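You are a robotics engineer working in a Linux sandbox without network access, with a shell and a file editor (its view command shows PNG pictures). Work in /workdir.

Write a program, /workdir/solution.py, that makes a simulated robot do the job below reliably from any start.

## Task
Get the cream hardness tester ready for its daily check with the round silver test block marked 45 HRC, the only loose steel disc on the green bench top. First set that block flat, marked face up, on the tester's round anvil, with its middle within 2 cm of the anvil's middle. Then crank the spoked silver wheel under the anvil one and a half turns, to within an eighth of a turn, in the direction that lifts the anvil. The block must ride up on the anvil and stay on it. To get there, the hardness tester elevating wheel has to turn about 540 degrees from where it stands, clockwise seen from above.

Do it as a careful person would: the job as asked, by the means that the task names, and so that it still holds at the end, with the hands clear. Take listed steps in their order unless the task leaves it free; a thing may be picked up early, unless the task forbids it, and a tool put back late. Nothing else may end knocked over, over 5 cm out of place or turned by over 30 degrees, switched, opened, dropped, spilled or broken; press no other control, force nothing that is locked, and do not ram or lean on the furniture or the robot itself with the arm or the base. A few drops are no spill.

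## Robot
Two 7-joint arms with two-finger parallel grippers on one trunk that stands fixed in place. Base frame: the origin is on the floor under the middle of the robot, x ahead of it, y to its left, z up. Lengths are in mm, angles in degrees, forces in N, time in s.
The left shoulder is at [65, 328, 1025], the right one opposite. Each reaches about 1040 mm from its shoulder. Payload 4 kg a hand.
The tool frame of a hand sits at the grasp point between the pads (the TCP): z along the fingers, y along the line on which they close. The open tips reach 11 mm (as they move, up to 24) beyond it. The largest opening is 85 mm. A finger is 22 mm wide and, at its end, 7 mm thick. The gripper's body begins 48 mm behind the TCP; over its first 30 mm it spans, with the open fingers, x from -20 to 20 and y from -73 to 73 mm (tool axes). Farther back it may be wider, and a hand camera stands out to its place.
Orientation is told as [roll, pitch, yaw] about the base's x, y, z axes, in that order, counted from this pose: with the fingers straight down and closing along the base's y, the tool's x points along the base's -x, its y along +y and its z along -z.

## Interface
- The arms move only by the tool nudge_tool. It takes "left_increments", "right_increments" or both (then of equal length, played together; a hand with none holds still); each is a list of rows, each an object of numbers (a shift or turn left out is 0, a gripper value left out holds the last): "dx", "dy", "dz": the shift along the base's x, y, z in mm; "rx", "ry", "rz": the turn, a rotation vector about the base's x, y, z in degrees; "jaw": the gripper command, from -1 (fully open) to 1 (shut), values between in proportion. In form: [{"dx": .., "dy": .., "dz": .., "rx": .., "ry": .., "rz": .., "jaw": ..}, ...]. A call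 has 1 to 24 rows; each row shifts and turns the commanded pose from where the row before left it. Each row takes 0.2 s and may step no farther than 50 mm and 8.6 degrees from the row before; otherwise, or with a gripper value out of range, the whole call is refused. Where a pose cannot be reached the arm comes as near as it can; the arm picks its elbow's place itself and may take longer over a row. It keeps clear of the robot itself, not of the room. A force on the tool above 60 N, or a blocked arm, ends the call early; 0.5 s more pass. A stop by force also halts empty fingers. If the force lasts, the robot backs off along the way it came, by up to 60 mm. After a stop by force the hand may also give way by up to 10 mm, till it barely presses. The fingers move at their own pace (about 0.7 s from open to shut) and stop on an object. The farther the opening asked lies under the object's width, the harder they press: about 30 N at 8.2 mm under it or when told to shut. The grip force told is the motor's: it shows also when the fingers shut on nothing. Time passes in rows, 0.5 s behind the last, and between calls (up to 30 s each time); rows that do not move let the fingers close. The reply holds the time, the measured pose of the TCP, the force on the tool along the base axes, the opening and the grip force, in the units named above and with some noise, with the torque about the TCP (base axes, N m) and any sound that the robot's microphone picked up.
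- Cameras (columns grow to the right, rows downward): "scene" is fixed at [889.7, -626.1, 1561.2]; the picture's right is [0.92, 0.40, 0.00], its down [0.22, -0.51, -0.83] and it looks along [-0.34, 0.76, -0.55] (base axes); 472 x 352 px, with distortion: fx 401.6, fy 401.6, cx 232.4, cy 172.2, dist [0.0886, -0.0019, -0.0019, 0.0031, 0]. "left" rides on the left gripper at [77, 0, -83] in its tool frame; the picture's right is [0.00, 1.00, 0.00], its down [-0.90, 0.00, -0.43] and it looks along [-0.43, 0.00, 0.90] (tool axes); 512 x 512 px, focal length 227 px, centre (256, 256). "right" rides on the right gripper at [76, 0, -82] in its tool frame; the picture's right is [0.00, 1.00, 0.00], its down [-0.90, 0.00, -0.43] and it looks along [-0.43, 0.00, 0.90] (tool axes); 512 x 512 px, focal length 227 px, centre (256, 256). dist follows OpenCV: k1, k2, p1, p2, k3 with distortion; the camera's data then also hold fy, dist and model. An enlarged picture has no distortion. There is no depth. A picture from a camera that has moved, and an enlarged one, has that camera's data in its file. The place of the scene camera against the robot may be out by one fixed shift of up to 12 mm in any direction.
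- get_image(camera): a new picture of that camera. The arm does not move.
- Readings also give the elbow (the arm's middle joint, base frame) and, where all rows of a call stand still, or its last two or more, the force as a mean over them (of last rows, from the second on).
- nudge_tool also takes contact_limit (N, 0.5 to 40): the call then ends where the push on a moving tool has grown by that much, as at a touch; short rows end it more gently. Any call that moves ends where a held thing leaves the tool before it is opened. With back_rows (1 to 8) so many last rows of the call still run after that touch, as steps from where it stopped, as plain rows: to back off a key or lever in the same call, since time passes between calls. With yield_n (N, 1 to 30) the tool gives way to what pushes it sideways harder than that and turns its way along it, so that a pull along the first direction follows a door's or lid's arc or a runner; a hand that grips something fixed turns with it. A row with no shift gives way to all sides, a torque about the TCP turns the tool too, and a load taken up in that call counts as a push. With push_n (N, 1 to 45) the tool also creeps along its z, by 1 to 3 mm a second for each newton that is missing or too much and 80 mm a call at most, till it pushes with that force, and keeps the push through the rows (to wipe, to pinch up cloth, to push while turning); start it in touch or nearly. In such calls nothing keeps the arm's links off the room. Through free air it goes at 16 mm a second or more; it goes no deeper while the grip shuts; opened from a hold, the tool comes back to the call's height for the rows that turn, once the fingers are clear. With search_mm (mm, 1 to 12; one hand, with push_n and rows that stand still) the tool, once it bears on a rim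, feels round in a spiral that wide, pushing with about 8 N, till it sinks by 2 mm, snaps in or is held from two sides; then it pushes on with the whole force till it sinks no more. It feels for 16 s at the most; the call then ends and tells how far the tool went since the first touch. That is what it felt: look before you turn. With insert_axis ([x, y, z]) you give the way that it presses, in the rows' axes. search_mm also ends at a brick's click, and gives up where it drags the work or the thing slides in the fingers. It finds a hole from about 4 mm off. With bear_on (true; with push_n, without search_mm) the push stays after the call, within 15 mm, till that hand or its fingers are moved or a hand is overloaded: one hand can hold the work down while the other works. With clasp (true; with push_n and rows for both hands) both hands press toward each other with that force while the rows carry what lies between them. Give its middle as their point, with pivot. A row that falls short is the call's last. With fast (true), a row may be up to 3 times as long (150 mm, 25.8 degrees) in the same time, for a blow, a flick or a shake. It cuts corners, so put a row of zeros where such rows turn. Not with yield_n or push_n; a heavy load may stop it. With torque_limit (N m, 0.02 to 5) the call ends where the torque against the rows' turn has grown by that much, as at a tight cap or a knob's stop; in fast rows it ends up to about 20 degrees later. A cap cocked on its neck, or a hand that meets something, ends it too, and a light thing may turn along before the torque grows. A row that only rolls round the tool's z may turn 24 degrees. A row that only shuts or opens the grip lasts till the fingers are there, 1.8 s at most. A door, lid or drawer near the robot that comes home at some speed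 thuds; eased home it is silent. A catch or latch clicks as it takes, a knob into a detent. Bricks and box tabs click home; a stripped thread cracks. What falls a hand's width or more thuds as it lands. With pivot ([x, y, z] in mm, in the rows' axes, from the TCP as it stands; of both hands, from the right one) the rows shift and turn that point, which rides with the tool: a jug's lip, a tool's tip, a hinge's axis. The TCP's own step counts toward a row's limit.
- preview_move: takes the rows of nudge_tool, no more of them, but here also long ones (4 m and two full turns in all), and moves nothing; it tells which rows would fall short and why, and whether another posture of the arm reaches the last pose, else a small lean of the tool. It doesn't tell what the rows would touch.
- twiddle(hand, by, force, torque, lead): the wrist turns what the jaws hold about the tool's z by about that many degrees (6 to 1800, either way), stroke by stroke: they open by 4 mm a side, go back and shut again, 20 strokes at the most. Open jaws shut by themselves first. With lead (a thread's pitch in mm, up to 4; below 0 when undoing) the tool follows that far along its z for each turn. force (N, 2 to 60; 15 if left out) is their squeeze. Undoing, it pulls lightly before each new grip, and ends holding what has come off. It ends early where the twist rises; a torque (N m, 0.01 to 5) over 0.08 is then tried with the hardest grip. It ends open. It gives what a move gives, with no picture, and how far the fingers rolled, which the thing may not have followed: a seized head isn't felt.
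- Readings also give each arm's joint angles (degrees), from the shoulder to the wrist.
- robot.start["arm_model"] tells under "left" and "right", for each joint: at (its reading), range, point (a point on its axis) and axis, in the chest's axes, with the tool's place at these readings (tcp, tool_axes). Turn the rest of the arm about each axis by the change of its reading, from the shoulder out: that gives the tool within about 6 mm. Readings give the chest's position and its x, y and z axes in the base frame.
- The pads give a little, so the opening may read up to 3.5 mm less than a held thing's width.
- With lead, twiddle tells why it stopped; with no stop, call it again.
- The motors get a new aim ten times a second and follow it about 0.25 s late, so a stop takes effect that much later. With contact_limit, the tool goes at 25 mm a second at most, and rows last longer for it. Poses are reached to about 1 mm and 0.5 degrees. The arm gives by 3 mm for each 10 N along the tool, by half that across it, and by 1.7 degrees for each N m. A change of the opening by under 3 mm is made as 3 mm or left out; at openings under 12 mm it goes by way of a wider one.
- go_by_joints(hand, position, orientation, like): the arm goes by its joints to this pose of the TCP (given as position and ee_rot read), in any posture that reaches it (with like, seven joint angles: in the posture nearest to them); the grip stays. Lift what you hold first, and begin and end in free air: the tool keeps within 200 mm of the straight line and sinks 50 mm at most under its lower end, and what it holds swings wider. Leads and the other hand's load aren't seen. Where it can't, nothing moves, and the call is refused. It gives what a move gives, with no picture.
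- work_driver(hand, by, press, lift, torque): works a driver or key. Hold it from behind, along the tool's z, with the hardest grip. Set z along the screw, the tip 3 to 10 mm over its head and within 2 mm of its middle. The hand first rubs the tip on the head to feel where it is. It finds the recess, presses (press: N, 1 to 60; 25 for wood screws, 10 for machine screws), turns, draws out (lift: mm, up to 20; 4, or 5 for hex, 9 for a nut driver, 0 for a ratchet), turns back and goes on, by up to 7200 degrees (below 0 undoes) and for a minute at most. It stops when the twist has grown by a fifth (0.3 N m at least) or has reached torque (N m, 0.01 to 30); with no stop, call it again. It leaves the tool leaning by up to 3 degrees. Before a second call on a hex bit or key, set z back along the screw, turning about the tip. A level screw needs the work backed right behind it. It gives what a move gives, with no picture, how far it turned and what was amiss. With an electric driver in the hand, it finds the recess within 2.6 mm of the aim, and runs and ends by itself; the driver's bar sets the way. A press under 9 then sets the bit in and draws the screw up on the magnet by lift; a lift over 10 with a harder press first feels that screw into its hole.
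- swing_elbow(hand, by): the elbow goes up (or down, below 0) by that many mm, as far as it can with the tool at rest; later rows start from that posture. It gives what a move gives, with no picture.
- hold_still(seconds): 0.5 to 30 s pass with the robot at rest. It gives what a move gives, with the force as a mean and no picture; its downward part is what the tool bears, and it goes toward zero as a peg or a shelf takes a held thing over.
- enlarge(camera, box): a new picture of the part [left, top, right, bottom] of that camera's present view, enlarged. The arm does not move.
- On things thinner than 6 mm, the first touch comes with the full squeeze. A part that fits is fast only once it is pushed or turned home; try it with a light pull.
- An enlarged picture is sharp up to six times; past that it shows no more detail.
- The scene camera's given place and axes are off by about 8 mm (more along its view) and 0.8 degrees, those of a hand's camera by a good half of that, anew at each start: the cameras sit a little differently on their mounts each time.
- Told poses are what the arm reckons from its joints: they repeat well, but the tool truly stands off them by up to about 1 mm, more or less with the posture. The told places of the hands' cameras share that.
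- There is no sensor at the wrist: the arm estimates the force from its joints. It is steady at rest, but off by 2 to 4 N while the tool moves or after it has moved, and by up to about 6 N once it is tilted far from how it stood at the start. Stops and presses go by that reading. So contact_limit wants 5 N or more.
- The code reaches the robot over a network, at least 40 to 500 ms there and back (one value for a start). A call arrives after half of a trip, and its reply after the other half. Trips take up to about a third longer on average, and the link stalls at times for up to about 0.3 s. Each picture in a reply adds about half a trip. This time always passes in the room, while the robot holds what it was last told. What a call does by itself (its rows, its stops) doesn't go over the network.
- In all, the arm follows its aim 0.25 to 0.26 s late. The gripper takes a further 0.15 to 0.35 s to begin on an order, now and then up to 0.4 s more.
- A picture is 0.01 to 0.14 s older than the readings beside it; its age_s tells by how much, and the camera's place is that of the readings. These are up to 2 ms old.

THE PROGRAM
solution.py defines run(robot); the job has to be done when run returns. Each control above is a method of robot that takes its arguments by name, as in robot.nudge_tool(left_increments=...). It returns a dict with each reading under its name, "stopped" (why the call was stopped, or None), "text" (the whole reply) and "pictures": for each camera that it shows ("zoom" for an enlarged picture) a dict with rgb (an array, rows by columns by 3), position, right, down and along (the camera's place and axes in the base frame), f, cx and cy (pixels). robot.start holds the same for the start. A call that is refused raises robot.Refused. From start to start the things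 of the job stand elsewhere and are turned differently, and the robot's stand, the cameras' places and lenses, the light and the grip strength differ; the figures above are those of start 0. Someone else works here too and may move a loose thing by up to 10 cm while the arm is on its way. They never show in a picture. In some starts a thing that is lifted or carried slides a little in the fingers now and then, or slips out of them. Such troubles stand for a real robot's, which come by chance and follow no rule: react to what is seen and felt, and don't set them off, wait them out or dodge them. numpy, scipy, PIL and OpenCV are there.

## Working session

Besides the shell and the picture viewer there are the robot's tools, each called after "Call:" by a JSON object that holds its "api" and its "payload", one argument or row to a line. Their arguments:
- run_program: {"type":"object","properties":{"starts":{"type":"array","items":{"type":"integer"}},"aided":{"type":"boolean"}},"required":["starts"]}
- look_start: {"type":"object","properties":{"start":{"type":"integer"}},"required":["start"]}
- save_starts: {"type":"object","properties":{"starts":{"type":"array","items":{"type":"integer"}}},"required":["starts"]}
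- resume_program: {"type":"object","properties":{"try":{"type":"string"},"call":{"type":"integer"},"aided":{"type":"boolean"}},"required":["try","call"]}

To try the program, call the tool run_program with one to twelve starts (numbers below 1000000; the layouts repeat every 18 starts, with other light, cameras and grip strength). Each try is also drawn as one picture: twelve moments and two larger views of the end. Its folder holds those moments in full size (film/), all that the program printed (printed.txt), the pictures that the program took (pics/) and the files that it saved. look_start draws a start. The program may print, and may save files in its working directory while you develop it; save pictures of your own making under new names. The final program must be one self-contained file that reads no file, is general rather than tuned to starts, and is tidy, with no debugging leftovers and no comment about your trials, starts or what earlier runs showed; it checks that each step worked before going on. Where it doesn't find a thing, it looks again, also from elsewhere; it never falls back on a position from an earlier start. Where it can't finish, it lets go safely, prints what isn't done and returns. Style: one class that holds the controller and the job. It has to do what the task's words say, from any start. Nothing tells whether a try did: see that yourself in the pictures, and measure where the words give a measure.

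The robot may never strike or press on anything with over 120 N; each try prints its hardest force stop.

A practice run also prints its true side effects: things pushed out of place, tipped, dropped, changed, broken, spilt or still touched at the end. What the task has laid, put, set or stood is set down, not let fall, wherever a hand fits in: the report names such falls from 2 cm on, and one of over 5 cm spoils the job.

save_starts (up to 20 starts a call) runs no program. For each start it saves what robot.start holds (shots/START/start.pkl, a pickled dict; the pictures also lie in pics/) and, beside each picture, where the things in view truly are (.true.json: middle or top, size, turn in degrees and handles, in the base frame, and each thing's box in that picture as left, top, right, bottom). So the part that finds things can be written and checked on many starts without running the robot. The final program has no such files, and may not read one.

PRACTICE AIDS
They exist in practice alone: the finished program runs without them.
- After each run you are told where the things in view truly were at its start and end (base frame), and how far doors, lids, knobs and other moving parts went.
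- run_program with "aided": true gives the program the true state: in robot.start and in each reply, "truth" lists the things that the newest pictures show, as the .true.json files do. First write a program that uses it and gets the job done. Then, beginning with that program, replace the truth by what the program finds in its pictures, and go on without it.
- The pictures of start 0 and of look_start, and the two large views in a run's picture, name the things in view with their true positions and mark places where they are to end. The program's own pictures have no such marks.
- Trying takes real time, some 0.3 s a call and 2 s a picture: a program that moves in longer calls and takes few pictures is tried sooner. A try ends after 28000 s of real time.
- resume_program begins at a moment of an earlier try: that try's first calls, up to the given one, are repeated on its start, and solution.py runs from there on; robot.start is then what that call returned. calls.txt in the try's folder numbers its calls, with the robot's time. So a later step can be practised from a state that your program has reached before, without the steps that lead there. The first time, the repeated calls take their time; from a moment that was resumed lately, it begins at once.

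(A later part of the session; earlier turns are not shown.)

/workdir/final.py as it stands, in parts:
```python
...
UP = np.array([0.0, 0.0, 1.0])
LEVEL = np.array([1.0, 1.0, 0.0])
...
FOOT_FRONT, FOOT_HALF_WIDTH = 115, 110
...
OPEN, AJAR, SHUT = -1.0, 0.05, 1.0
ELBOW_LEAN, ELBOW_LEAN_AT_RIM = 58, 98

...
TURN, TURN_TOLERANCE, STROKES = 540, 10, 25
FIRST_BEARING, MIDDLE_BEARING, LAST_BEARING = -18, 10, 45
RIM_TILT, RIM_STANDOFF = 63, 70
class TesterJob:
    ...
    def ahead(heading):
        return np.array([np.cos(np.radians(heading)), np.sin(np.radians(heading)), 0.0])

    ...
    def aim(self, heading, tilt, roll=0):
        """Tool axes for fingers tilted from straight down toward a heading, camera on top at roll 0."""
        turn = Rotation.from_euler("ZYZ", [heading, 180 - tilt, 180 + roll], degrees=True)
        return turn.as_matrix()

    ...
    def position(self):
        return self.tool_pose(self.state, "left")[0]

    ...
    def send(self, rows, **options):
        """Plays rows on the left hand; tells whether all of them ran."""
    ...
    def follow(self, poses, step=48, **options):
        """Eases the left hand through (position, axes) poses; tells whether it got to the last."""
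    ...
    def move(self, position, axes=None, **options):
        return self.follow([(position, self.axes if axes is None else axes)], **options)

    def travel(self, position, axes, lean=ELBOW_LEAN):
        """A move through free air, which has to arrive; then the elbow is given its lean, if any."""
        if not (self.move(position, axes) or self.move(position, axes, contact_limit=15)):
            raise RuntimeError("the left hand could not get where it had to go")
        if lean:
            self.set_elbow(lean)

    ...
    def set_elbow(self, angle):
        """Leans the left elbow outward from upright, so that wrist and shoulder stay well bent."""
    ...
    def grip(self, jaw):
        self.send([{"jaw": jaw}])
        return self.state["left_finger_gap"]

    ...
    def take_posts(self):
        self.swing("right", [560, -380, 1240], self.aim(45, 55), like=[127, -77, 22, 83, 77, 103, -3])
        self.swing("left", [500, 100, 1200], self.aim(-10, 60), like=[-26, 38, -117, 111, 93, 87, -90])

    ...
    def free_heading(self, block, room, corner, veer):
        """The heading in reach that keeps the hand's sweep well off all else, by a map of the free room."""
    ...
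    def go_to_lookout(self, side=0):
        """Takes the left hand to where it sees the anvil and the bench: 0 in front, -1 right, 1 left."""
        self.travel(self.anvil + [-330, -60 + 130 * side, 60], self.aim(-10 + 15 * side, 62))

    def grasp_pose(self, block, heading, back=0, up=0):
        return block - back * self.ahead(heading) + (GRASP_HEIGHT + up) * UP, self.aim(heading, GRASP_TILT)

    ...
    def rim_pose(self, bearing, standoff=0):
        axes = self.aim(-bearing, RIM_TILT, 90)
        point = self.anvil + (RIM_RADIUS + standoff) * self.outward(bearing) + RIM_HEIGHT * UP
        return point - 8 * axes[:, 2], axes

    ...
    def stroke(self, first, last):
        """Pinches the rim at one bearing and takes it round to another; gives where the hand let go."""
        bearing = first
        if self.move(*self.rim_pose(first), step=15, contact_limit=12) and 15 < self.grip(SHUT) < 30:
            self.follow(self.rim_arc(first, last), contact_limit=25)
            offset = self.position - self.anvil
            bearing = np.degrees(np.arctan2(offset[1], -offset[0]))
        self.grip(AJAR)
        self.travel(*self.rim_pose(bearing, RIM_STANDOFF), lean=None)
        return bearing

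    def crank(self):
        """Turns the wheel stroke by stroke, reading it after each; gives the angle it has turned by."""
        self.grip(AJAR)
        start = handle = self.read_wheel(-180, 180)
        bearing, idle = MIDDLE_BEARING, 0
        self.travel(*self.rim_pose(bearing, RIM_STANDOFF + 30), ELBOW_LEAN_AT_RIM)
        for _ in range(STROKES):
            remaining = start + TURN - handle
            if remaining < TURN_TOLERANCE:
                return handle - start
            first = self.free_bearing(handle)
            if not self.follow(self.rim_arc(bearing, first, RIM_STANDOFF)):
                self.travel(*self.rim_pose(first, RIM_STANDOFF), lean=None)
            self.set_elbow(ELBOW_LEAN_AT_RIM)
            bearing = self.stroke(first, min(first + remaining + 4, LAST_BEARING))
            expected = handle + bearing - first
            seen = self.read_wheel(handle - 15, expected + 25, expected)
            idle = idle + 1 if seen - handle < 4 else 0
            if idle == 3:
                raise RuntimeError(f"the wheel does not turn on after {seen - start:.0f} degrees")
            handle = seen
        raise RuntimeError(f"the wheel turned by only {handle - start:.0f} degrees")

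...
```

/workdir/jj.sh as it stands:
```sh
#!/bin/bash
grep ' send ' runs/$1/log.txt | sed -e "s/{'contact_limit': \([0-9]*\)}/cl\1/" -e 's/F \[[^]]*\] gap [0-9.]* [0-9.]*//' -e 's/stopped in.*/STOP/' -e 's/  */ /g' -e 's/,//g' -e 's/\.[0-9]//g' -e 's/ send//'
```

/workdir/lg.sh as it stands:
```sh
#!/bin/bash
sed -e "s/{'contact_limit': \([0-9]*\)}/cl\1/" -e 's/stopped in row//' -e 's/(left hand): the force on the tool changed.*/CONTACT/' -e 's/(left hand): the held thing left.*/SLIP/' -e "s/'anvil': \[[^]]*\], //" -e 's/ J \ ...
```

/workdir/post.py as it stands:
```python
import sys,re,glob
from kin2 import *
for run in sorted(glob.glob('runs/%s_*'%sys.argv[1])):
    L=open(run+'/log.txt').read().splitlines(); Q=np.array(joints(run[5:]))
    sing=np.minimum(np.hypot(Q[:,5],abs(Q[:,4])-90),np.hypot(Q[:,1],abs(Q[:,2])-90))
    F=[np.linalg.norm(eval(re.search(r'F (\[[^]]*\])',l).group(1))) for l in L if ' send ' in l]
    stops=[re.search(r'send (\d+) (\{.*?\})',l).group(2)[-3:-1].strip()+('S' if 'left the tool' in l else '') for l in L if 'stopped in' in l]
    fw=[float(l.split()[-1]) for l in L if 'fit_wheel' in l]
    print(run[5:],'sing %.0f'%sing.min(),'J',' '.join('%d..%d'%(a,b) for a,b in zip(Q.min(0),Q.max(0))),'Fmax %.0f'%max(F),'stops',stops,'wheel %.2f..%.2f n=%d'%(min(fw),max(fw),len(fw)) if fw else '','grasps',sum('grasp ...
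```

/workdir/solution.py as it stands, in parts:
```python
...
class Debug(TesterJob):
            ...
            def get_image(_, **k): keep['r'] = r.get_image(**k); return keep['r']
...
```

View /workdir/runs/012_start14/film.png

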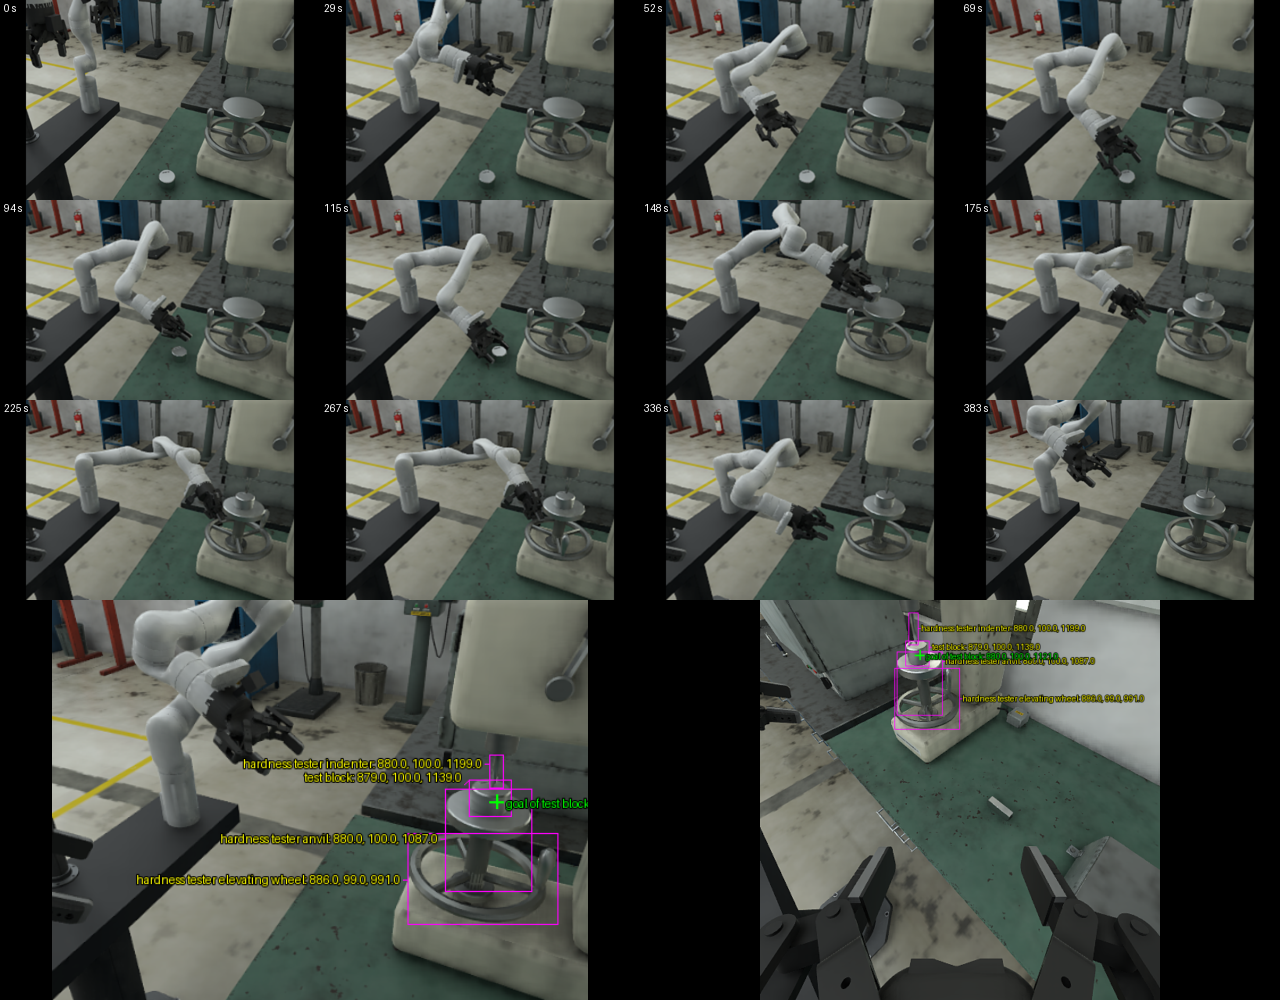

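```bash
cd /workdir && ./jj.sh 012_start15 | sed -n 1,62p | cut -c1-120; ./lg.sh 012_start15 | grep -B8 'grasp -> None' | cut -c1-160;  ./lg.sh 012_start21 | grep -B8 -A14 'grasp -> None' | cut -c1-160
```

```text
 20 1 {} [500 100 1200] J [-29 36 -116 111 92 84 -90] E [269 460 1366] 
 28 18 {} [643 150 1167] J [-23 38 -85 114 122 74 -19] E [290 440 1360] 
 29 elbow 58 [643 150 1167] J [-23 46 -92 114 124 83 -13] E [330 456 1322] 
 34 18 {} [600 241 1127] J [-48 86 -123 134 138 74 -66] E [331 650 1060] 
 37 elbow 58 [601 241 1128] J [-63 48 -91 133 164 43 -120] E [192 610 1310] 
 40 9 {} [597 69 1126] J [22 43 -54 102 112 104 -127] E [325 229 1336] 
 42 elbow 58 [598 69 1127] J [16 53 -71 101 123 117 -120] E [382 248 1283] 
 45 8 {} [500 91 1170] J [-26 34 -109 117 96 79 -98] E [258 444 1379] 
 46 elbow 58 [500 91 1170] J [-21 41 -113 117 99 90 -97] E [309 442 1346] 
 50 8 {} [549 18 971] J [-7 66 -80 132 145 87 -114] E [437 387 1203] 
 51 elbow 58 [550 18 971] J [-6 60 -75 132 144 83 -119] E [420 378 1238] 
 55 3 cl12 [583 3 892] J [-3 72 -65 127 158 84 -120] E [457 359 1161] 
 56 1 {} [583 3 892] J [-3 72 -65 127 158 84 -120] E [457 359 1162] 
 58 6 {} [498 41 896] J [2 72 -66 143 155 102 -128] E [460 328 1157] 
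 59 elbow 58 [499 41 895] J [2 70 -63 143 155 101 -130] E [454 321 1172] 
 62 10 {} [499 92 1170] J [-26 36 -111 117 96 82 -98] E [271 447 1370] 
 63 elbow 58 [500 91 1170] J [-22 41 -113 117 99 90 -97] E [307 443 1347] 
 66 7 {} [552 71 971] J [1 60 -75 131 132 99 -128] E [420 336 1242] 
 71 3 cl12 [591 67 892] J [2 70 -63 127 146 98 -130] E [453 327 1175] 
 75 9 cl12 [665 57 872] J [-1 72 -60 115 151 86 -125] E [459 348 1157] 
 77 1 {} [664 57 872] J [-1 72 -60 115 151 86 -125] E [459 348 1157] 
 80 9 {} [641 169 917] J [-18 65 -64 129 152 84 -125] E [418 453 1209] 
 84 13 {} [788 153 1150] J [-21 48 -76 89 116 52 -84] E [343 451 1312] 
 87 19 cl6 [788 153 1132] J [-21 49 -75 90 119 52 -87] E [349 452 1306] STOP
 90 3 cl20 [830 149 1137] J [-18 52 -73 81 116 49 -80] E [368 438 1290] 
 92 14 cl6 [830 149 1132] J [-18 52 -73 82 117 49 -82] E [369 438 1289] STOP
 94 1 {} [831 150 1131] J [-18 52 -72 82 118 49 -82] E [370 438 1288] 
 95 1 {} [831 150 1131] J [-18 52 -72 82 118 49 -82] E [370 438 1288] 
 97 6 {} [739 160 1136] J [-25 44 -78 99 119 54 -93] E [317 463 1331] 
 98 elbow 58 [738 159 1135] J [-26 49 -84 99 120 59 -90] E [336 477 1307] 
 100 9 {} [500 92 1169] J [-32 28 -107 117 94 71 -99] E [217 442 1399] 
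 102 elbow 58 [500 91 1170] J [-22 41 -113 117 99 89 -97] E [306 443 1347] 
 104 1 {} [500 91 1170] J [-22 41 -113 117 99 89 -97] E [306 443 1348] 
 109 18 {} [629 187 993] J [-31 54 -80 128 136 67 -21] E [344 514 1275] 
 111 elbow 98 [628 186 993] J [-28 83 -106 128 138 96 7] E [422 537 1080] 
 113 6 {} [676 233 993] J [-47 90 -110 117 125 61 42] E [338 646 1031] 
 114 elbow 98 [676 234 993] J [-48 86 -106 117 125 56 38] E [329 652 1063] 
 118 8 cl12 [737 201 993] J [-40 85 -103 105 125 54 41] E [371 611 1067] 
 119 1 {} [738 200 996] J [-40 85 -104 105 125 54 41] E [371 611 1066] 
 121 5 cl25 [755 223 995] J [-45 88 -105 90 88 42 90] E [349 636 1045] 
 123 1 {} [755 223 995] J [-45 88 -105 90 88 41 90] E [348 636 1044] 
 124 3 {} [704 276 988] J [-54 88 -106 98 87 43 89] E [294 679 1044] 
 128 16 {} [663 96 993] J [3 71 -85 98 129 111 -20] E [455 319 1169] 
 129 elbow 98 [663 97 993] J [3 77 -93 98 136 117 -14] E [469 320 1125] 
 133 8 cl12 [730 118 993] J [0 69 -80 90 129 98 -16] E [450 343 1183] 
 134 1 {} [730 118 995] J [0 68 -79 90 129 98 -15] E [449 341 1185] 
 140 16 cl25 [752 219 995] J [-46 76 -90 89 70 28 98] E [333 633 1129] 
 142 1 {} [752 219 995] J [-46 77 -90 89 70 28 98] E [333 633 1128] 
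 144 3 {} [702 273 989] J [-56 67 -81 103 78 14 80] E [263 657 1196] 
 145 1 cl15 [698 266 993] J [-56 68 -83 103 76 16 82] E [265 659 1190] 
 150 15 {} [663 97 992] J [48 37 8 100 -92 -47 140] E [232 147 1362] 
 154 elbow 98 [664 97 992] J [3 77 -92 99 -44 -116 166] E [468 320 1127] 
 158 8 cl12 [730 119 993] J [0 66 -76 91 -53 -95 162] E [443 340 1200] 
 159 1 {} [730 119 993] J [0 66 -76 91 -53 -96 162] E [443 338 1199] 
 165 16 cl25 [755 223 993] J [-42 58 -61 90 -21 14 171] E [315 573 1255] 
 166 1 {} [755 223 993] J [-42 58 -61 90 -21 13 171] E [315 573 1255] 
 168 3 {} [704 275 993] J [-54 58 -68 99 -7 11 161] E [260 621 1254] 
 172 16 {} [663 96 993] J [14 46 -46 99 -75 -78 144] E [351 262 1321] 
 174 elbow 98 [663 96 993] J [3 78 -94 99 -42 -117 167] E [470 320 1119] 
 178 8 cl12 [731 119 993] J [0 67 -77 90 -52 -96 163] E [445 340 1194] 
 179 1 {} [731 119 995] J [0 67 -77 90 -52 -96 162] E [445 340 1194] 
 185 16 cl25 [756 222 995] J [-42 58 -61 90 -21 13 170] E [315 572 1256] 
 46.9 locate -> ([ 792.38 148.37 1109.84], 0.23) 
 46.9 block_on_anvil -> (None, ..) {'block': [652.0, -29.0, 868.0, 0], 'wheel': -0.0} 
 46.9 block_on_bench -> ([650.63 -26.38 849.84], -24.17) {'block': [652.0, -29.0, 868.0, 0], 'wheel': -0.0} 
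 50.4 send 8 {} [549.9, 18.0, 971.4] F [-1.5, 0.3, 0.1] gap 85.1 0.1 
 51.5 send elbow 58 [550.6, 18.7, 971.2] F [-1.3, 0.1, -1.5] gap 85.1 0.1 
 51.5 locate -> ([652.46 -27.21 849.84], 0.87) 
 55.8 send 3 cl12 [583.9, 3.4, 892.4] F [-1.5, 1.5, -0.6] gap 85.1 0.0 
 55.8 locate -> ([645.3 -12.38 849.84], 0.09) 
 55.8 grasp -> None {'block': [665.0, 55.0, 868.0, 0], 'wheel': -0.0} 
 44.7 locate -> ([ 840.5 146.95 1110.1 ], 0.24) 
 44.7 block_on_anvil -> (None, ..) {'block': [744.0, -118.0, 868.0, 0], 'wheel': -0.0} 
 44.7 block_on_bench -> ([ 740.75 -115.8 850.1 ], -26.3) {'block': [744.0, -118.0, 868.0, 0], 'wheel': -0.0} 
 48.1 send 9 {} [642.2, -67.4, 971.4] F [-4.8, 4.2, 1.7] gap 85.3 0.1 
 49.2 send elbow 58 [641.9, -67.0, 971.5] F [-4.6, 4.0, 0.5] gap 85.3 0.2 
 49.2 locate -> ([ 743.25 -118.63 850.1 ], 0.89) 
 53.5 send 3 cl12 [675.9, -85.6, 892.5] F [-4.9, 4.1, 2.0] gap 85.3 0.0 
 53.5 locate -> ([ 757.75 -119.46 850.1 ], 0.13) 
 53.5 grasp -> None {'block': [804.0, -88.0, 868.0, 0], 'wheel': -0.0} 
 54.5 send 1 {} [675.9, -85.3, 892.1] F [-4.6, 3.7, 2.0] gap 85.3 0.1 
 56.3 send 6 {} [593.2, -44.2, 896.9] F [-3.0, 3.0, 0.4] gap 85.3 0.0 
 57.3 send elbow 58 [593.4, -44.5, 896.0] F [-3.9, 2.6, 1.3] gap 85.3 0.1 
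 57.3 let_go -> None 
 60.1 send 11 {} [547.8, 90.6, 1170.0] F [-2.8, 1.3, -0.3] gap 85.3 0.1 
 61.4 send elbow 58 [547.9, 90.4, 1169.9] F [-2.8, 2.7, 0.6] gap 85.3 0.1 
 61.4 locate -> ([ 840. 147.45 1110.1 ], 0.25) 
 61.4 block_on_anvil -> (None, ..) {'block': [804.0, -88.0, 868.0, 0], 'wheel': -0.0} 
 61.4 block_on_bench -> ([800.75 -87.8 850.1 ], -22.48) {'block': [804.0, -88.0, 868.0, 0], 'wheel': -0.0} 
 64.9 send 10 {} [699.3, -46.2, 972.4] F [-5.0, 4.3, 0.9] gap 85.3 0.0 
 66.0 send elbow 58 [699.2, -46.2, 972.5] F [-4.6, 3.5, 0.2] gap 85.3 0.2 
 66.0 locate -> ([803.58 -87.96 850.1 ], 0.87) 
 70.4 send 3 cl12 [734.7, -59.2, 891.6] F [-4.0, 3.4, 1.2] gap 85.3 0.1 
 70.4 locate -> ([803.42 -88.13 850.1 ], 0.89) 
```

```bash
cd /workdir && for r in 0 14 21; do ./jj.sh 012_start$r | grep -A2 'cl25' | sed -n 5,7p; ./jj.sh 012_start$r | grep -B4 'cl25' | sed -n 7,10p; done; python3 - <<'E'
s=open('/workdir/final.py').read()
def rep(a,b):
    global s
    assert s.count(a)==1,(a,s.count(a)); s=s.replace(a,b)
rep('''        self.grip(AJAR)
        self.travel(*self.rim_pose(bearing, RIM_STANDOFF), lean=None)''','''        self.grip(AJAR)
        self.set_elbow(ELBOW_LEAN_AT_RIM)
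        self.travel(*self.rim_pose(bearing, RIM_STANDOFF), lean=None)''')
rep('''            self.set_elbow(ELBOW_LEAN_AT_RIM)
            bearing = self.stroke''','''            bearing = self.stroke''')
rep('= 58, 98','= 58, 105')
rep('= -18, 10, 45','= -15, 10, 45')
open('/workdir/final.py','w').write(s)
E
python3 fake.py | grep -E 'rim|home'
```

```text
 168 16 cl25 [799 216 997] J [-40 85 -102 78 77 40 102] E [373 608 1067] 
 170 1 {} [800 216 997] J [-40 85 -101 78 77 40 102] E [374 608 1068] 
 172 3 {} [749 268 990] J [-51 81 -95 94 89 32 79] E [310 660 1099] 
 156 16 {} [713 96 994] J [3 72 -84 90 132 104 -14] E [458 323 1161] 
 158 elbow 98 [713 96 994] J [4 85 -102 90 151 116 1] E [479 315 1064] 
 161 8 cl12 [779 116 995] J [0 78 -89 80 141 99 -3] E [469 340 1122] 
 163 1 {} [780 116 995] J [0 77 -89 81 140 98 -2] E [469 341 1123] 
 205 16 cl25 [799 167 995] J [-36 83 -97 80 83 35 92] E [389 585 1084] 
 206 1 {} [804 174 992] J [-36 83 -97 79 82 36 91] E [389 586 1084] 
 207 3 {} [745 213 993] J [-46 78 -93 96 97 30 68] E [335 634 1121] 
 193 16 {} [712 46 993] J [10 74 -85 83 135 106 -12] E [460 275 1143] 
 194 elbow 98 [711 45 994] J [10 85 -101 83 152 115 0] E [474 267 1064] 
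 198 8 cl12 [779 68 993] J [7 78 -88 74 141 99 -3] E [469 293 1119] 
 199 1 {} [780 67 996] J [7 78 -88 74 141 99 -2] E [468 292 1121] 
 140 16 cl25 [798 216 996] J [-40 85 -100 79 78 39 101] E [371 610 1071] 
 142 1 {} [798 216 996] J [-40 84 -100 79 77 40 101] E [371 609 1072] 
 143 3 {} [749 269 989] J [-52 77 -90 95 86 26 78] E [304 657 1127] 
 128 16 {} [712 95 994] J [3 72 -84 90 132 104 -14] E [458 322 1163] 
 130 elbow 98 [712 95 993] J [4 85 -102 90 150 116 1] E [479 315 1065] 
 133 8 cl12 [779 118 993] J [0 78 -89 82 140 98 -4] E [469 345 1122] 
 135 1 {} [779 118 995] J [0 77 -89 82 141 98 -3] E [469 344 1124] 
torim     -42..2      40..95   -115..-64    92..128    99..148    50..109   -98..70     48..113  sing 43 lim 8 Ey<620 Ez>993
rim       -54..14     75..96   -118..-86    59..123    73..145    32..116   -14..110    79..117  sing 33 lim 1 Ey<677 Ez>985
home      -51..-11    53..90   -110..-75    79..133    81..141    35..107   -25..102    58..106  sing 38 lim 10 Ey<664 Ez>1027
```

```bash
cd /workdir && python3 - <<'E'
s=open('/workdir/final.py').read()
def rep(a,b):
    global s
    assert s.count(a)==1,(a,s.count(a)); s=s.replace(a,b)
rep('''        bearing = first
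        if self.move(*self.rim_pose(first)''','''        bearing = first
        self.set_elbow(ELBOW_LEAN_AT_RIM)
        if self.move(*self.rim_pose(first)''')
rep('= 58, 105','= 58, 102')
open('/workdir/final.py','w').write(s)
E
python3 fake.py | grep -E 'rim|home'; cat final.py debug_tail.py > solution.py
```

```text
torim     -43..2      40..93   -113..-64    92..128    99..146    50..107   -98..69     48..110  sing 43 lim 10 Ey<626 Ez>1006
rim       -54..16     72..97   -120..-83    59..123    75..159    30..125   -16..110    75..120  sing 32 lim -8 Ey<679 Ez>976
home      -52..-11    53..88   -108..-75    79..133    78..140    30..105   -25..102    58..103  sing 34 lim 12 Ey<668 Ez>1042
```

Call:
{"api": "run_program", "payload": {
  "starts": [33,23,24,25,26,27,28,29],
  "aided": true
}}

```text
start 33: the program ran to its end; ended at 315 s after 166 calls; force stops 0; side effects: none; picture: runs/013_start33/film.png
truly, at the start (base frame, mm): test block middle [652.0, -29.0, 868.0], turned -150.0 degrees; hardness tester anvil top [830.0, 150.0, 1110.0], turned -90.0 degrees; hardness tester elevating wheel middle [825.0, 150.0, 991.0], turned to -0.0 degrees (shut 0.0, open 720.0)
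truly, at the end (base frame, mm): test block middle [830.0, 151.0, 1139.0], turned -133.0 degrees; hardness tester anvil top [830.0, 150.0, 1121.0], turned -90.0 degrees; hardness tester elevating wheel middle [836.0, 149.0, 991.0], turned to 544.0 degrees (shut 0.0, open 720.0); hardness tester indenter middle [830.0, 150.0, 1199.0], slid to -0.0 (shut 0.0, open 4.0); hardness tester anvil middle [830.0, 150.0, 1087.0], slid to 10.6 (shut 0.0, open 14.0); ground die middle [766.0, -250.0, 868.0], turned -90.0 degrees
truly, parts that move: hardness tester elevating wheel turns from 0 (shut) to 720 (open) degrees: -0 at the start, -0 to 544 on the way, 544 at the end; hardness tester indenter slides from 0 (shut) to 4 (open) mm: -0 at the start, -0 to -0 on the way, -0 at the end; hardness tester anvil slides from 0 (shut) to 14 (open) mm: -0 at the start, -0 to 10.6 on the way, 10.6 at the end; hardness tester load lever turns from 0 (shut) to 70 (open) degrees: -0 at the start, -0 to -0 on the way, -0 at the end; testing bench blocks drawer slides from 0 (shut) to 360 (open) mm: 0 at the start, 0 to 0 on the way, 0 at the end; testing bench anvils drawer slides from 0 (shut) to 360 (open) mm: 0 at the start, 0 to 0 on the way, 0 at the end; tempering oven heat dial turns from 0 (shut) to 110 (open) degrees: 0 at the start, 0 to 0 on the way, 0 at the end
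Done: the block stands 1 mm from the anvil's middle; the wheel turned 545 degrees.

start 23: the program ran to its end; ended at 494 s after 257 calls; force stops 0; side effects: none; picture: runs/013_start23/film.png
truly, at the start (base frame, mm): test block middle [734.0, -201.0, 868.0], turned 143.0 degrees; hardness tester anvil top [880.0, 100.0, 1110.0], turned -90.0 degrees; hardness tester elevating wheel middle [874.0, 100.0, 991.0], turned to -0.0 degrees (shut 0.0, open 720.0)
truly, at the end (base frame, mm): test block middle [880.0, 100.0, 1139.0], turned 180.0 degrees; hardness tester anvil top [880.0, 100.0, 1121.0], turned -90.0 degrees; hardness tester elevating wheel middle [886.0, 100.0, 991.0], turned to 541.2 degrees (shut 0.0, open 720.0); hardness tester indenter middle [880.0, 100.0, 1199.0], slid to -0.0 (shut 0.0, open 4.0); hardness tester anvil middle [880.0, 100.0, 1087.0], slid to 10.5 (shut 0.0, open 14.0)
truly, parts that move: hardness tester elevating wheel turns from 0 (shut) to 720 (open) degrees: -0 at the start, -0 to 541.3 on the way, 541.2 at the end; hardness tester indenter slides from 0 (shut) to 4 (open) mm: -0 at the start, -0 to -0 on the way, -0 at the end; hardness tester anvil slides from 0 (shut) to 14 (open) mm: -0 at the start, -0 to 10.5 on the way, 10.5 at the end; hardness tester load lever turns from 0 (shut) to 70 (open) degrees: -0 at the start, -0 to -0 on the way, -0 at the end; testing bench blocks drawer slides from 0 (shut) to 360 (open) mm: 0 at the start, 0 to 0 on the way, 0 at the end; testing bench anvils drawer slides from 0 (shut) to 360 (open) mm: 0 at the start, 0 to 0 on the way, 0 at the end
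Done: the block stands 2 mm from the anvil's middle; the wheel turned 542 degrees.

start 24: the program ran to its end; ended at 359 s after 175 calls; force stops 0; side effects: none; picture: runs/013_start24/film.png
truly, at the start (base frame, mm): test block middle [761.0, -151.0, 868.0], turned -67.0 degrees; hardness tester anvil top [930.0, 100.0, 1110.0], turned -90.0 degrees; hardness tester elevating wheel middle [924.0, 100.0, 991.0], turned to -0.0 degrees (shut 0.0, open 720.0)
truly, at the end (base frame, mm): test block middle [930.0, 99.0, 1139.0], turned -34.0 degrees; hardness tester anvil top [930.0, 100.0, 1121.0], turned -90.0 degrees; hardness tester elevating wheel middle [936.0, 99.0, 991.0], turned to 545.0 degrees (shut 0.0, open 720.0); hardness tester indenter middle [930.0, 100.0, 1199.0], slid to -0.0 (shut 0.0, open 4.0); hardness tester anvil middle [930.0, 100.0, 1087.0], slid to 10.6 (shut 0.0, open 14.0)
truly, parts that move: hardness tester elevating wheel turns from 0 (shut) to 720 (open) degrees: -0 at the start, -0 to 545 on the way, 545 at the end; hardness tester indenter slides from 0 (shut) to 4 (open) mm: -0 at the start, -0 to -0 on the way, -0 at the end; hardness tester anvil slides from 0 (shut) to 14 (open) mm: -0 at the start, -0 to 10.6 on the way, 10.6 at the end; hardness tester load lever turns from 0 (shut) to 70 (open) degrees: -0 at the start, -0 to -0 on the way, -0 at the end; testing bench blocks drawer slides from 0 (shut) to 360 (open) mm: 0 at the start, 0 to 0 on the way, 0 at the end; testing bench anvils drawer slides from 0 (shut) to 360 (open) mm: 0 at the start, 0 to 0 on the way, 0 at the end
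Done: the block stands 0 mm from the anvil's middle; the wheel turned 545 degrees.

start 25: the program ran to its end; ended at 401 s after 185 calls; force stops 0; side effects: none; picture: runs/013_start25/film.png
truly, at the start (base frame, mm): test block middle [699.0, -45.0, 868.0], turned -63.0 degrees; hardness tester anvil top [880.0, 100.0, 1110.0], turned -90.0 degrees; hardness tester elevating wheel middle [874.0, 100.0, 991.0], turned to -0.0 degrees (shut 0.0, open 720.0)
truly, at the end (base frame, mm): test block middle [880.0, 99.0, 1139.0], turned -61.0 degrees; hardness tester anvil top [880.0, 100.0, 1121.0], turned -90.0 degrees; hardness tester elevating wheel middle [886.0, 99.0, 991.0], turned to 541.7 degrees (shut 0.0, open 720.0); hardness tester indenter middle [880.0, 100.0, 1199.0], slid to -0.0 (shut 0.0, open 4.0); hardness tester anvil middle [880.0, 100.0, 1087.0], slid to 10.5 (shut 0.0, open 14.0)
truly, parts that move: hardness tester elevating wheel turns from 0 (shut) to 720 (open) degrees: -0 at the start, -0 to 541.7 on the way, 541.7 at the end; hardness tester indenter slides from 0 (shut) to 4 (open) mm: -0 at the start, -0 to -0 on the way, -0 at the end; hardness tester anvil slides from 0 (shut) to 14 (open) mm: -0 at the start, -0 to 10.5 on the way, 10.5 at the end; testing bench blocks drawer slides from 0 (shut) to 360 (open) mm: 0 at the start, 0 to 0 on the way, 0 at the end; testing bench anvils drawer slides from 0 (shut) to 360 (open) mm: 0 at the start, 0 to 0 on the way, 0 at the end
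Done: the block stands 1 mm from the anvil's middle; the wheel turned 542 degrees.

start 26: the program ran to its end; ended at 363 s after 202 calls; force stops 0; side effects: none; picture: runs/013_start26/film.png
truly, at the start (base frame, mm): test block middle [735.0, -78.0, 868.0], turned -148.0 degrees; hardness tester anvil top [880.0, 100.0, 1110.0], turned -90.0 degrees; hardness tester elevating wheel middle [874.0, 100.0, 991.0], turned to -0.0 degrees (shut 0.0, open 720.0)
truly, at the end (base frame, mm): test block middle [880.0, 100.0, 1139.0], turned -144.0 degrees; hardness tester anvil top [880.0, 100.0, 1121.0], turned -90.0 degrees; hardness tester elevating wheel middle [886.0, 99.0, 991.0], turned to 543.0 degrees (shut 0.0, open 720.0); hardness tester indenter middle [880.0, 100.0, 1199.0], slid to -0.0 (shut 0.0, open 4.0); hardness tester anvil middle [880.0, 100.0, 1087.0], slid to 10.6 (shut 0.0, open 14.0)
truly, parts that move: hardness tester elevating wheel turns from 0 (shut) to 720 (open) degrees: -0 at the start, -0 to 543 on the way, 543 at the end; hardness tester indenter slides from 0 (shut) to 4 (open) mm: -0 at the start, -0 to -0 on the way, -0 at the end; hardness tester anvil slides from 0 (shut) to 14 (open) mm: -0 at the start, -0 to 10.6 on the way, 10.6 at the end; testing bench blocks drawer slides from 0 (shut) to 360 (open) mm: 0 at the start, 0 to 0 on the way, 0 at the end; testing bench anvils drawer slides from 0 (shut) to 360 (open) mm: 0 at the start, 0 to 0 on the way, 0 at the end
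Done: the block stands 2 mm from the anvil's middle; the wheel turned 543 degrees.

start 27: the program ran to its end; ended at 168 s after 101 calls; force stops 0; side effects: test block tipped; picture: runs/013_start27/film.png
truly, at the start (base frame, mm): test block middle [754.0, -184.0, 868.0], turned -100.0 degrees; hardness tester anvil top [930.0, 100.0, 1110.0], turned -90.0 degrees; hardness tester elevating wheel middle [924.0, 100.0, 991.0], turned to -0.0 degrees (shut 0.0, open 720.0)
truly, at the end (base frame, mm): test block middle [688.0, -36.0, 868.0], turned -45.0 degrees; hardness tester anvil top [930.0, 100.0, 1110.0], turned -90.0 degrees; hardness tester elevating wheel middle [924.0, 100.0, 991.0], turned to -0.0 degrees (shut 0.0, open 720.0); testing bench blocks drawer middle [794.0, 20.0, 667.0], slid to 0.0 (shut 0.0, open 360.0); ground die middle [920.0, -232.0, 868.0], turned -90.0 degrees; hardness tester anvil middle [930.0, 100.0, 1076.0], slid to -0.0 (shut 0.0, open 14.0); testing bench anvils drawer middle [794.0, 20.0, 508.0], slid to 0.0 (shut 0.0, open 360.0)
truly, parts that move: hardness tester elevating wheel turns from 0 (shut) to 720 (open) degrees: -0 at the start, -0 to -0 on the way, -0 at the end; hardness tester indenter slides from 0 (shut) to 4 (open) mm: -0 at the start, -0 to -0 on the way, -0 at the end; hardness tester anvil slides from 0 (shut) to 14 (open) mm: -0 at the start, -0 to -0 on the way, -0 at the end; hardness tester load lever turns from 0 (shut) to 70 (open) degrees: -0 at the start, -0 to -0 on the way, -0 at the end; testing bench blocks drawer slides from 0 (shut) to 360 (open) mm: 0 at the start, 0 to 0 on the way, 0 at the end; testing bench anvils drawer slides from 0 (shut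) to 360 (open) mm: 0 at the start, 0 to 0 on the way, 0 at the end
Not done: setting the block on the anvil, cranking the wheel, the last check of the block. Reason: the block's marked face is not on top.

start 28: the program ran to its end; ended at 374 s after 170 calls; force stops 0; side effects: none; picture: runs/013_start28/film.png
truly, at the start (base frame, mm): test block middle [750.0, -108.0, 868.0], turned -160.0 degrees; hardness tester anvil top [880.0, 150.0, 1110.0], turned -90.0 degrees; hardness tester elevating wheel middle [875.0, 150.0, 991.0], turned to -0.0 degrees (shut 0.0, open 720.0)
truly, at the end (base frame, mm): test block middle [881.0, 150.0, 1139.0], turned -139.0 degrees; hardness tester anvil top [880.0, 150.0, 1121.0], turned -90.0 degrees; hardness tester elevating wheel middle [886.0, 149.0, 991.0], turned to 542.1 degrees (shut 0.0, open 720.0); hardness tester indenter middle [880.0, 150.0, 1199.0], slid to -0.0 (shut 0.0, open 4.0); hardness tester anvil middle [880.0, 150.0, 1087.0], slid to 10.5 (shut 0.0, open 14.0)
truly, parts that move: hardness tester elevating wheel turns from 0 (shut) to 720 (open) degrees: -0 at the start, -0 to 542.1 on the way, 542.1 at the end; hardness tester indenter slides from 0 (shut) to 4 (open) mm: -0 at the start, -0 to -0 on the way, -0 at the end; hardness tester anvil slides from 0 (shut) to 14 (open) mm: -0 at the start, -0 to 10.5 on the way, 10.5 at the end; hardness tester load lever turns from 0 (shut) to 70 (open) degrees: -0 at the start, -0 to -0 on the way, -0 at the end; testing bench blocks drawer slides from 0 (shut) to 360 (open) mm: 0 at the start, 0 to 0 on the way, 0 at the end; testing bench anvils drawer slides from 0 (shut) to 360 (open) mm: 0 at the start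, 0 to 0 on the way, 0 at the end
Done: the block stands 3 mm from the anvil's middle; the wheel turned 543 degrees.

start 29: the program ran to its end; ended at 375 s after 165 calls; force stops 0; side effects: none; picture: runs/013_start29/film.png
truly, at the start (base frame, mm): test block middle [706.0, -204.0, 868.0], turned 40.0 degrees; hardness tester anvil top [880.0, 100.0, 1110.0], turned -90.0 degrees; hardness tester elevating wheel middle [874.0, 100.0, 991.0], turned to -0.0 degrees (shut 0.0, open 720.0)
truly, at the end (base frame, mm): test block middle [880.0, 99.0, 1139.0], turned 67.0 degrees; hardness tester anvil top [880.0, 100.0, 1121.0], turned -90.0 degrees; hardness tester elevating wheel middle [886.0, 99.0, 991.0], turned to 543.6 degrees (shut 0.0, open 720.0); hardness tester indenter middle [880.0, 100.0, 1199.0], slid to -0.0 (shut 0.0, open 4.0); hardness tester anvil middle [880.0, 100.0, 1087.0], slid to 10.6 (shut 0.0, open 14.0)
truly, parts that move: hardness tester elevating wheel turns from 0 (shut) to 720 (open) degrees: -0 at the start, -0 to 543.6 on the way, 543.6 at the end; hardness tester indenter slides from 0 (shut) to 4 (open) mm: -0 at the start, -0 to -0 on the way, -0 at the end; hardness tester anvil slides from 0 (shut) to 14 (open) mm: -0 at the start, -0 to 10.6 on the way, 10.6 at the end; testing bench blocks drawer slides from 0 (shut) to 360 (open) mm: 0 at the start, 0 to 0 on the way, 0 at the end; testing bench anvils drawer slides from 0 (shut) to 360 (open) mm: 0 at the start, 0 to 0 on the way, 0 at the end
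Done: the block stands 1 mm from the anvil's middle; the wheel turned 544 degrees.
```

```bash
cd /workdir && python3 post.py 013; ./lg.sh 013_start27 | grep -v -e 'send elbow' -e 'locate' | cut -c1-150 | sed -n 8,100p; for r in runs/013_*; do echo $r; ./lg.sh ${r#runs/} | grep -A1 SLIP | grep -v '^--' | sed -e 's/F \[[^]]*\]//' -e "s/, 'wheel.*//" | paste - - | cut -c1-170; done
```

```text
013_start23 sing 31 J -48..24 31..92 -116..-56 66..136 82..160 35..116 -127..93 Fmax 13 stops ['{S', '{S', '{S', '{S', '6', '6'] wheel 0.40..0.52 n=14 grasps 5 failed 0
013_start24 sing 35 J -44..22 35..93 -116..-58 52..124 82..160 38..108 -118..104 Fmax 9 stops ['6', '6'] wheel 0.47..0.57 n=12 grasps 2 failed 1
013_start25 sing 33 J -47..25 33..92 -116..-55 66..134 82..159 35..116 -127..93 Fmax 10 stops ['6', '6'] wheel 0.43..0.53 n=13 grasps 2 failed 1
013_start26 sing 33 J -46..25 35..93 -116..-56 65..136 83..160 33..116 -123..93 Fmax 9 stops ['{S', '{S', '6', '6'] wheel 0.42..0.52 n=12 grasps 3 failed 0
013_start27 sing 36 J -45..21 36..84 -116..-59 68..128 92..160 42..106 -122..-6 Fmax 6 stops ['{S', '{S', '{S', '6']  grasps 4 failed 1
013_start28 sing 33 J -56..16 31..92 -116..-60 70..124 79..166 35..116 -120..101 Fmax 10 stops ['6', '6'] wheel 0.39..0.51 n=13 grasps 1 failed 0
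013_start29 sing 31 J -48..25 31..92 -117..-55 65..124 83..158 32..116 -120..94 Fmax 11 stops ['6', '6'] wheel 0.42..0.52 n=12 grasps 1 failed 0
013_start33 sing 20 J -62..22 26..93 -123..-54 81..134 73..164 19..117 -127..96 Fmax 11 stops ['6', '6'] wheel 0.40..0.52 n=12 grasps 1 failed 0
 45.3 block_on_anvil -> (None, ..) {'block': [754.0, -184.0, 868.0, 0], 'wheel': -0.0} 
 45.3 block_on_bench -> ([ 756.23 -187.46 850.06], -29.71) {'block': [754.0, -184.0, 868.0, 0], 'wheel': -0.0} 
 49.7 send 9 {} [660.4, -132.7, 972.9] F [0.9, -1.8, 3.6] gap 85.2 0.1 
 55.2 send 3 cl12 [690.0, -146.7, 891.5] F [0.8, -0.3, 3.5] gap 85.2 0.1 
 55.2 grasp -> None {'block': [732.0, -252.0, 868.0, 0], 'wheel': -0.0} 
 57.1 send 1 {} [690.0, -146.5, 891.1] F [0.7, -0.3, 3.7] gap 85.2 0.1 
 58.9 send 6 {} [609.8, -100.3, 895.0] F [0.3, -1.0, 3.3] gap 85.2 0.0 
 59.9 let_go -> None 
 62.9 send 11 {} [599.9, 40.6, 1170.4] F [-0.2, 0.1, 1.7] gap 85.2 0.1 
 64.2 block_on_anvil -> (None, ..) {'block': [732.0, -252.0, 868.0, 0], 'wheel': -0.0} 
 64.2 block_on_bench -> ([ 734.23 -253.46 850.06], -33.98) {'block': [732.0, -252.0, 868.0, 0], 'wheel': -0.0} 
 68.4 send 11 {} [643.1, -191.3, 971.8] F [0.4, -1.6, 2.2] gap 85.2 0.1 
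 73.9 send 3 cl12 [670.6, -209.8, 892.2] F [-0.5, 0.4, 2.9] gap 85.2 0.1 
 78.1 send 9 cl12 [733.5, -251.3, 872.2] F [0.2, 0.1, 4.1] gap 85.2 0.1 
 80.1 send 1 {} [733.8, -250.2, 872.8] F [-0.3, -1.5, 3.9] gap 55.5 41.5 
 80.1 marked_face_up -> True 
 80.1 grasp -> [-21. -0.9 8.71] {'block': [734.0, -250.0, 868.0, 0], 'wheel': -0.0} 
 84.9 send 20 {} [742.0, 119.1, 917.0] F [0.4, -0.7, -5.5] gap 55.5 41.2 
 87.3 send 13 {} [740.7, 119.5, 1148.9] F [-0.5, 0.4, 1.8] gap 3.7 1.9 8 SLIP
 87.3 carry -> False {'block': [739.0, 118.0, 868.0, 0], 'wheel': -0.0} 
 89.1 send 1 {} [740.7, 119.9, 1148.9] F [-0.5, 0.8, 1.9] gap 85.2 0.0 
 91.0 send 6 {} [648.3, 128.9, 1152.7] F [1.5, 0.2, 1.0] gap 85.2 0.1 
 92.2 let_go -> None 
 93.8 send 4 {} [599.5, 40.7, 1170.5] F [0.8, -0.3, 2.0] gap 85.2 0.0 
 94.9 block_on_anvil -> (None, ..) {'block': [739.0, 118.0, 868.0, 0], 'wheel': -0.0} 
 94.9 block_on_bench -> ([738.23 118.54 850.06], -10.28) {'block': [739.0, 118.0, 868.0, 0], 'wheel': -0.0} 
 98.3 send 8 {} [630.0, 138.3, 972.1] F [-0.3, -0.1, 2.4] gap 85.2 0.0 
 103.8 send 3 cl12 [667.0, 132.6, 892.0] F [-0.1, 0.0, 2.5] gap 85.2 0.1 
 108.0 send 9 cl12 [740.3, 119.0, 871.7] F [-0.5, 0.0, 2.4] gap 85.2 0.1 
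 110.0 send 1 {} [740.0, 118.7, 871.8] F [-0.5, 0.4, 3.0] gap 54.2 41.4 
 110.0 marked_face_up -> True 
 110.0 grasp -> [-20.15 -0.41 8.14] {'block': [740.0, 119.0, 868.0, 0], 'wheel': -0.0} 
 112.0 send 4 {} [741.2, 119.6, 917.2] F [-0.1, 0.2, 2.0] gap 35.3 1.4 4 SLIP
 112.0 carry -> False {'block': [747.0, 121.0, 868.0, 0], 'wheel': -0.0} 
 113.8 send 1 {} [741.0, 119.7, 916.9] F [-0.1, -0.1, 2.7] gap 84.9 0.0 
 115.7 send 6 {} [648.1, 129.9, 921.3] F [2.3, 0.1, 2.3] gap 84.9 0.0 
 115.7 let_go -> None 
 118.1 send 9 {} [599.8, 40.4, 1170.2] F [-0.4, -1.1, 1.7] gap 84.9 0.1 
 118.1 block_on_anvil -> (None, ..) {'block': [747.0, 121.0, 868.0, 0], 'wheel': -0.0} 
 118.1 block_on_bench -> ([746.23 120.54 850.06], -9.93) {'block': [747.0, 121.0, 868.0, 0], 'wheel': -0.0} 
 121.5 send 8 {} [638.5, 139.7, 971.2] F [-0.1, 0.8, 2.6] gap 84.9 0.0 
 126.9 send 3 cl12 [673.7, 134.5, 891.9] F [-1.0, -1.4, 2.3] gap 84.9 0.0 
 131.2 send 9 cl12 [748.9, 121.6, 872.5] F [-1.7, 1.7, 3.7] gap 84.9 0.2 
 133.1 send 1 {} [748.4, 121.7, 872.8] F [-1.8, 1.1, 4.3] gap 55.5 42.1 
 133.1 marked_face_up -> True 
 133.1 grasp -> [-21.57 -0.9 7.29] {'block': [747.0, 122.0, 868.0, 0], 'wheel': -0.0} 
 134.9 send 4 {} [742.8, 119.9, 917.1] F [-1.0, 0.2, -4.4] gap 55.5 41.1 
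 138.0 send 13 {} [858.1, 106.6, 1152.4] F [-0.7, 0.0, 2.7] gap 5.3 1.7 12 SLIP
 138.0 carry -> False {'block': [688.0, -37.0, 868.0, 180], 'wheel': -0.0} 
 139.7 send 1 {} [858.4, 106.9, 1152.2] F [-0.7, 0.6, 2.7] gap 84.9 0.1 
 141.5 send 6 {} [765.6, 116.5, 1155.9] F [-0.7, -0.4, 1.4] gap 84.9 0.0 
 142.5 let_go -> None 
 144.3 send 6 {} [600.5, 40.5, 1170.1] F [0.3, 0.6, 0.4] gap 84.9 0.1 
 145.5 block_on_anvil -> (None, ..) {'block': [688.0, -37.0, 868.0, 180], 'wheel': -0.0} 
 145.5 block_on_bench -> ([686.23 -35.46 850.06], -23.33) {'block': [688.0, -37.0, 868.0, 180], 'wheel': -0.0} 
 149.5 send 7 {} [584.8, 8.8, 972.8] F [0.7, -1.5, 2.4] gap 84.9 0.2 
 154.9 send 3 cl12 [619.8, -6.5, 892.0] F [-0.5, -1.1, 2.1] gap 84.9 0.2 
 159.2 send 9 cl12 [689.2, -35.7, 872.0] F [1.0, -0.2, 2.2] gap 84.9 0.0 
 161.8 send 1 {} [688.5, -36.1, 871.8] F [-0.2, 0.0, 1.9] gap 54.9 41.8 
 161.8 marked_face_up -> False 
 163.5 send 11 cl6 [688.5, -36.0, 871.8] F [-0.1, 0.4, 2.7] gap 54.9 41.2 4 CONTACT
 165.0 send 1 {} [688.5, -36.0, 871.7] F [0.3, 0.3, 1.8] gap 85.2 0.0 
 166.8 send 6 {} [602.8, 1.0, 876.0] F [1.2, 0.1, 1.9] gap 85.2 0.0 
 167.9 let_go -> None 
runs/013_start23
 74.9 send 13 {} [690.4, 120.2, 1147.3]  gap 16.5 1.9 8 SLIP	 74.9 carry -> False {'block': [685.0, 128.0, 868.0, 0]
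 103.6 send 13 {} [691.4, 120.6, 1088.6]  gap 2.8 1.5 6 SLIP	 103.6 carry -> False {'block': [707.0, 137.0, 868.0, 0]
 133.8 send 5 {} [690.9, 120.8, 916.2]  gap 0.0 22.9 5 SLIP	 133.8 carry -> False {'block': [703.0, 127.0, 868.0, 0]
 161.4 send 13 {} [691.5, 120.1, 1024.2]  gap 29.7 2.0 4 SLIP	 161.4 carry -> False {'block': [691.0, 117.0, 868.0, 0]
runs/013_start24
runs/013_start25
runs/013_start26
 65.8 send 13 {} [691.0, 118.8, 1078.3]  gap 0.0 20.9 6 SLIP	 65.8 carry -> False {'block': [691.0, 118.0, 868.0, 0]
 90.2 send 13 {} [693.1, 120.1, 1117.7]  gap 0.0 16.3 7 SLIP	 90.2 carry -> False {'block': [692.0, 117.0, 868.0, 0]
runs/013_start27
 87.3 send 13 {} [740.7, 119.5, 1148.9]  gap 3.7 1.9 8 SLIP	 87.3 carry -> False {'block': [739.0, 118.0, 868.0, 0]
 112.0 send 4 {} [741.2, 119.6, 917.2]  gap 35.3 1.4 4 SLIP	 112.0 carry -> False {'block': [747.0, 121.0, 868.0, 0]
 138.0 send 13 {} [858.1, 106.6, 1152.4]  gap 5.3 1.7 12 SLIP	 138.0 carry -> False {'block': [688.0, -37.0, 868.0, 180]
runs/013_start28
runs/013_start29
runs/013_start33
```

```bash
cd /workdir && cat > drop_tail.py <<'E'


class Drop(TesterJob):
    def truth(self):
        out = {}
        for cam in ('left', 'right', 'scene'):
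            r = self.robot.get_image(camera=cam)
            for t in r['truth']:
                if t['name'] == 'test block': out['b'] = t
                if t['name'] == 'hardness tester anvil' and 'top' in t: out['a'] = np.array(t['top'])
            if 'b' in out and (self.anvil is not None or 'a' in out): break
        return out
    def run(self):
        rng = np.random.default_rng(int(abs(self.robot.start['pictures']['scene']['position'][0]) * 100))
        fh = open('log.txt', 'w')
        self.take_posts(); t = self.truth(); self.anvil = t['a']
        for n in range(5):
            b = t['b']; block = np.array(b['centre']) - 18 * UP
            x, y = np.mgrid[0:600, 0:600] * 2.; x += -450; y += -700
            room = 2 * distance_transform_edt((x < -FOOT_FRONT) | (np.abs(y) > FOOT_HALF_WIDTH))
            h = self.free_heading(block, room, self.anvil + [-450, -700, 0], 0)
            if h is None: break
            self.travel(*self.grasp_pose(block, h, 110, 100))
            self.follow([self.grasp_pose(block, h, 75, 20), self.grasp_pose(block, h)], step=25)
            self.grip(SHUT)
            axes, fw = self.aim(-6, 68), self.ahead(-6); side = self.ahead(84) * rng.choice([0, 0, 45])
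            front = self.anvil - (215 + rng.uniform(0, 30)) * fw + side
            ok = self.follow([(self.position + 45 * UP, self.axes), (front * LEVEL + (self.position[2] + 45) * UP, axes), (front + 39 * UP, axes)])
            k = int(rng.integers(2, 5)); r0 = np.linalg.norm((front - self.anvil)[:2])
            if ok:
                rows = [dict(dx=30 * fw[0], dy=30 * fw[1]) for _ in range(6)]; rows[k]['jaw'] = -1
                self.send(rows)
            self.grip(OPEN); self.move(self.position - 110 * fw); self.go_to_lookout(); self.robot.hold_still(seconds=3)
            t = self.truth(); b = t.get('b')
            print('slip' if not ok else 'r~%.0f side %.0f' % (r0 - 30 * (k + 1), side[1]), None if b is None else ((np.array(b['centre']) - self.anvil).round().tolist(), b['tilt'], b['yaw']), file=fh, flush=True)
            if b is None or abs(b['centre'][2] - 868) > 2: break
def run(robot):
    Drop(robot).run()
E
cat final.py drop_tail.py > solution.py
```

```text
(no output)
```

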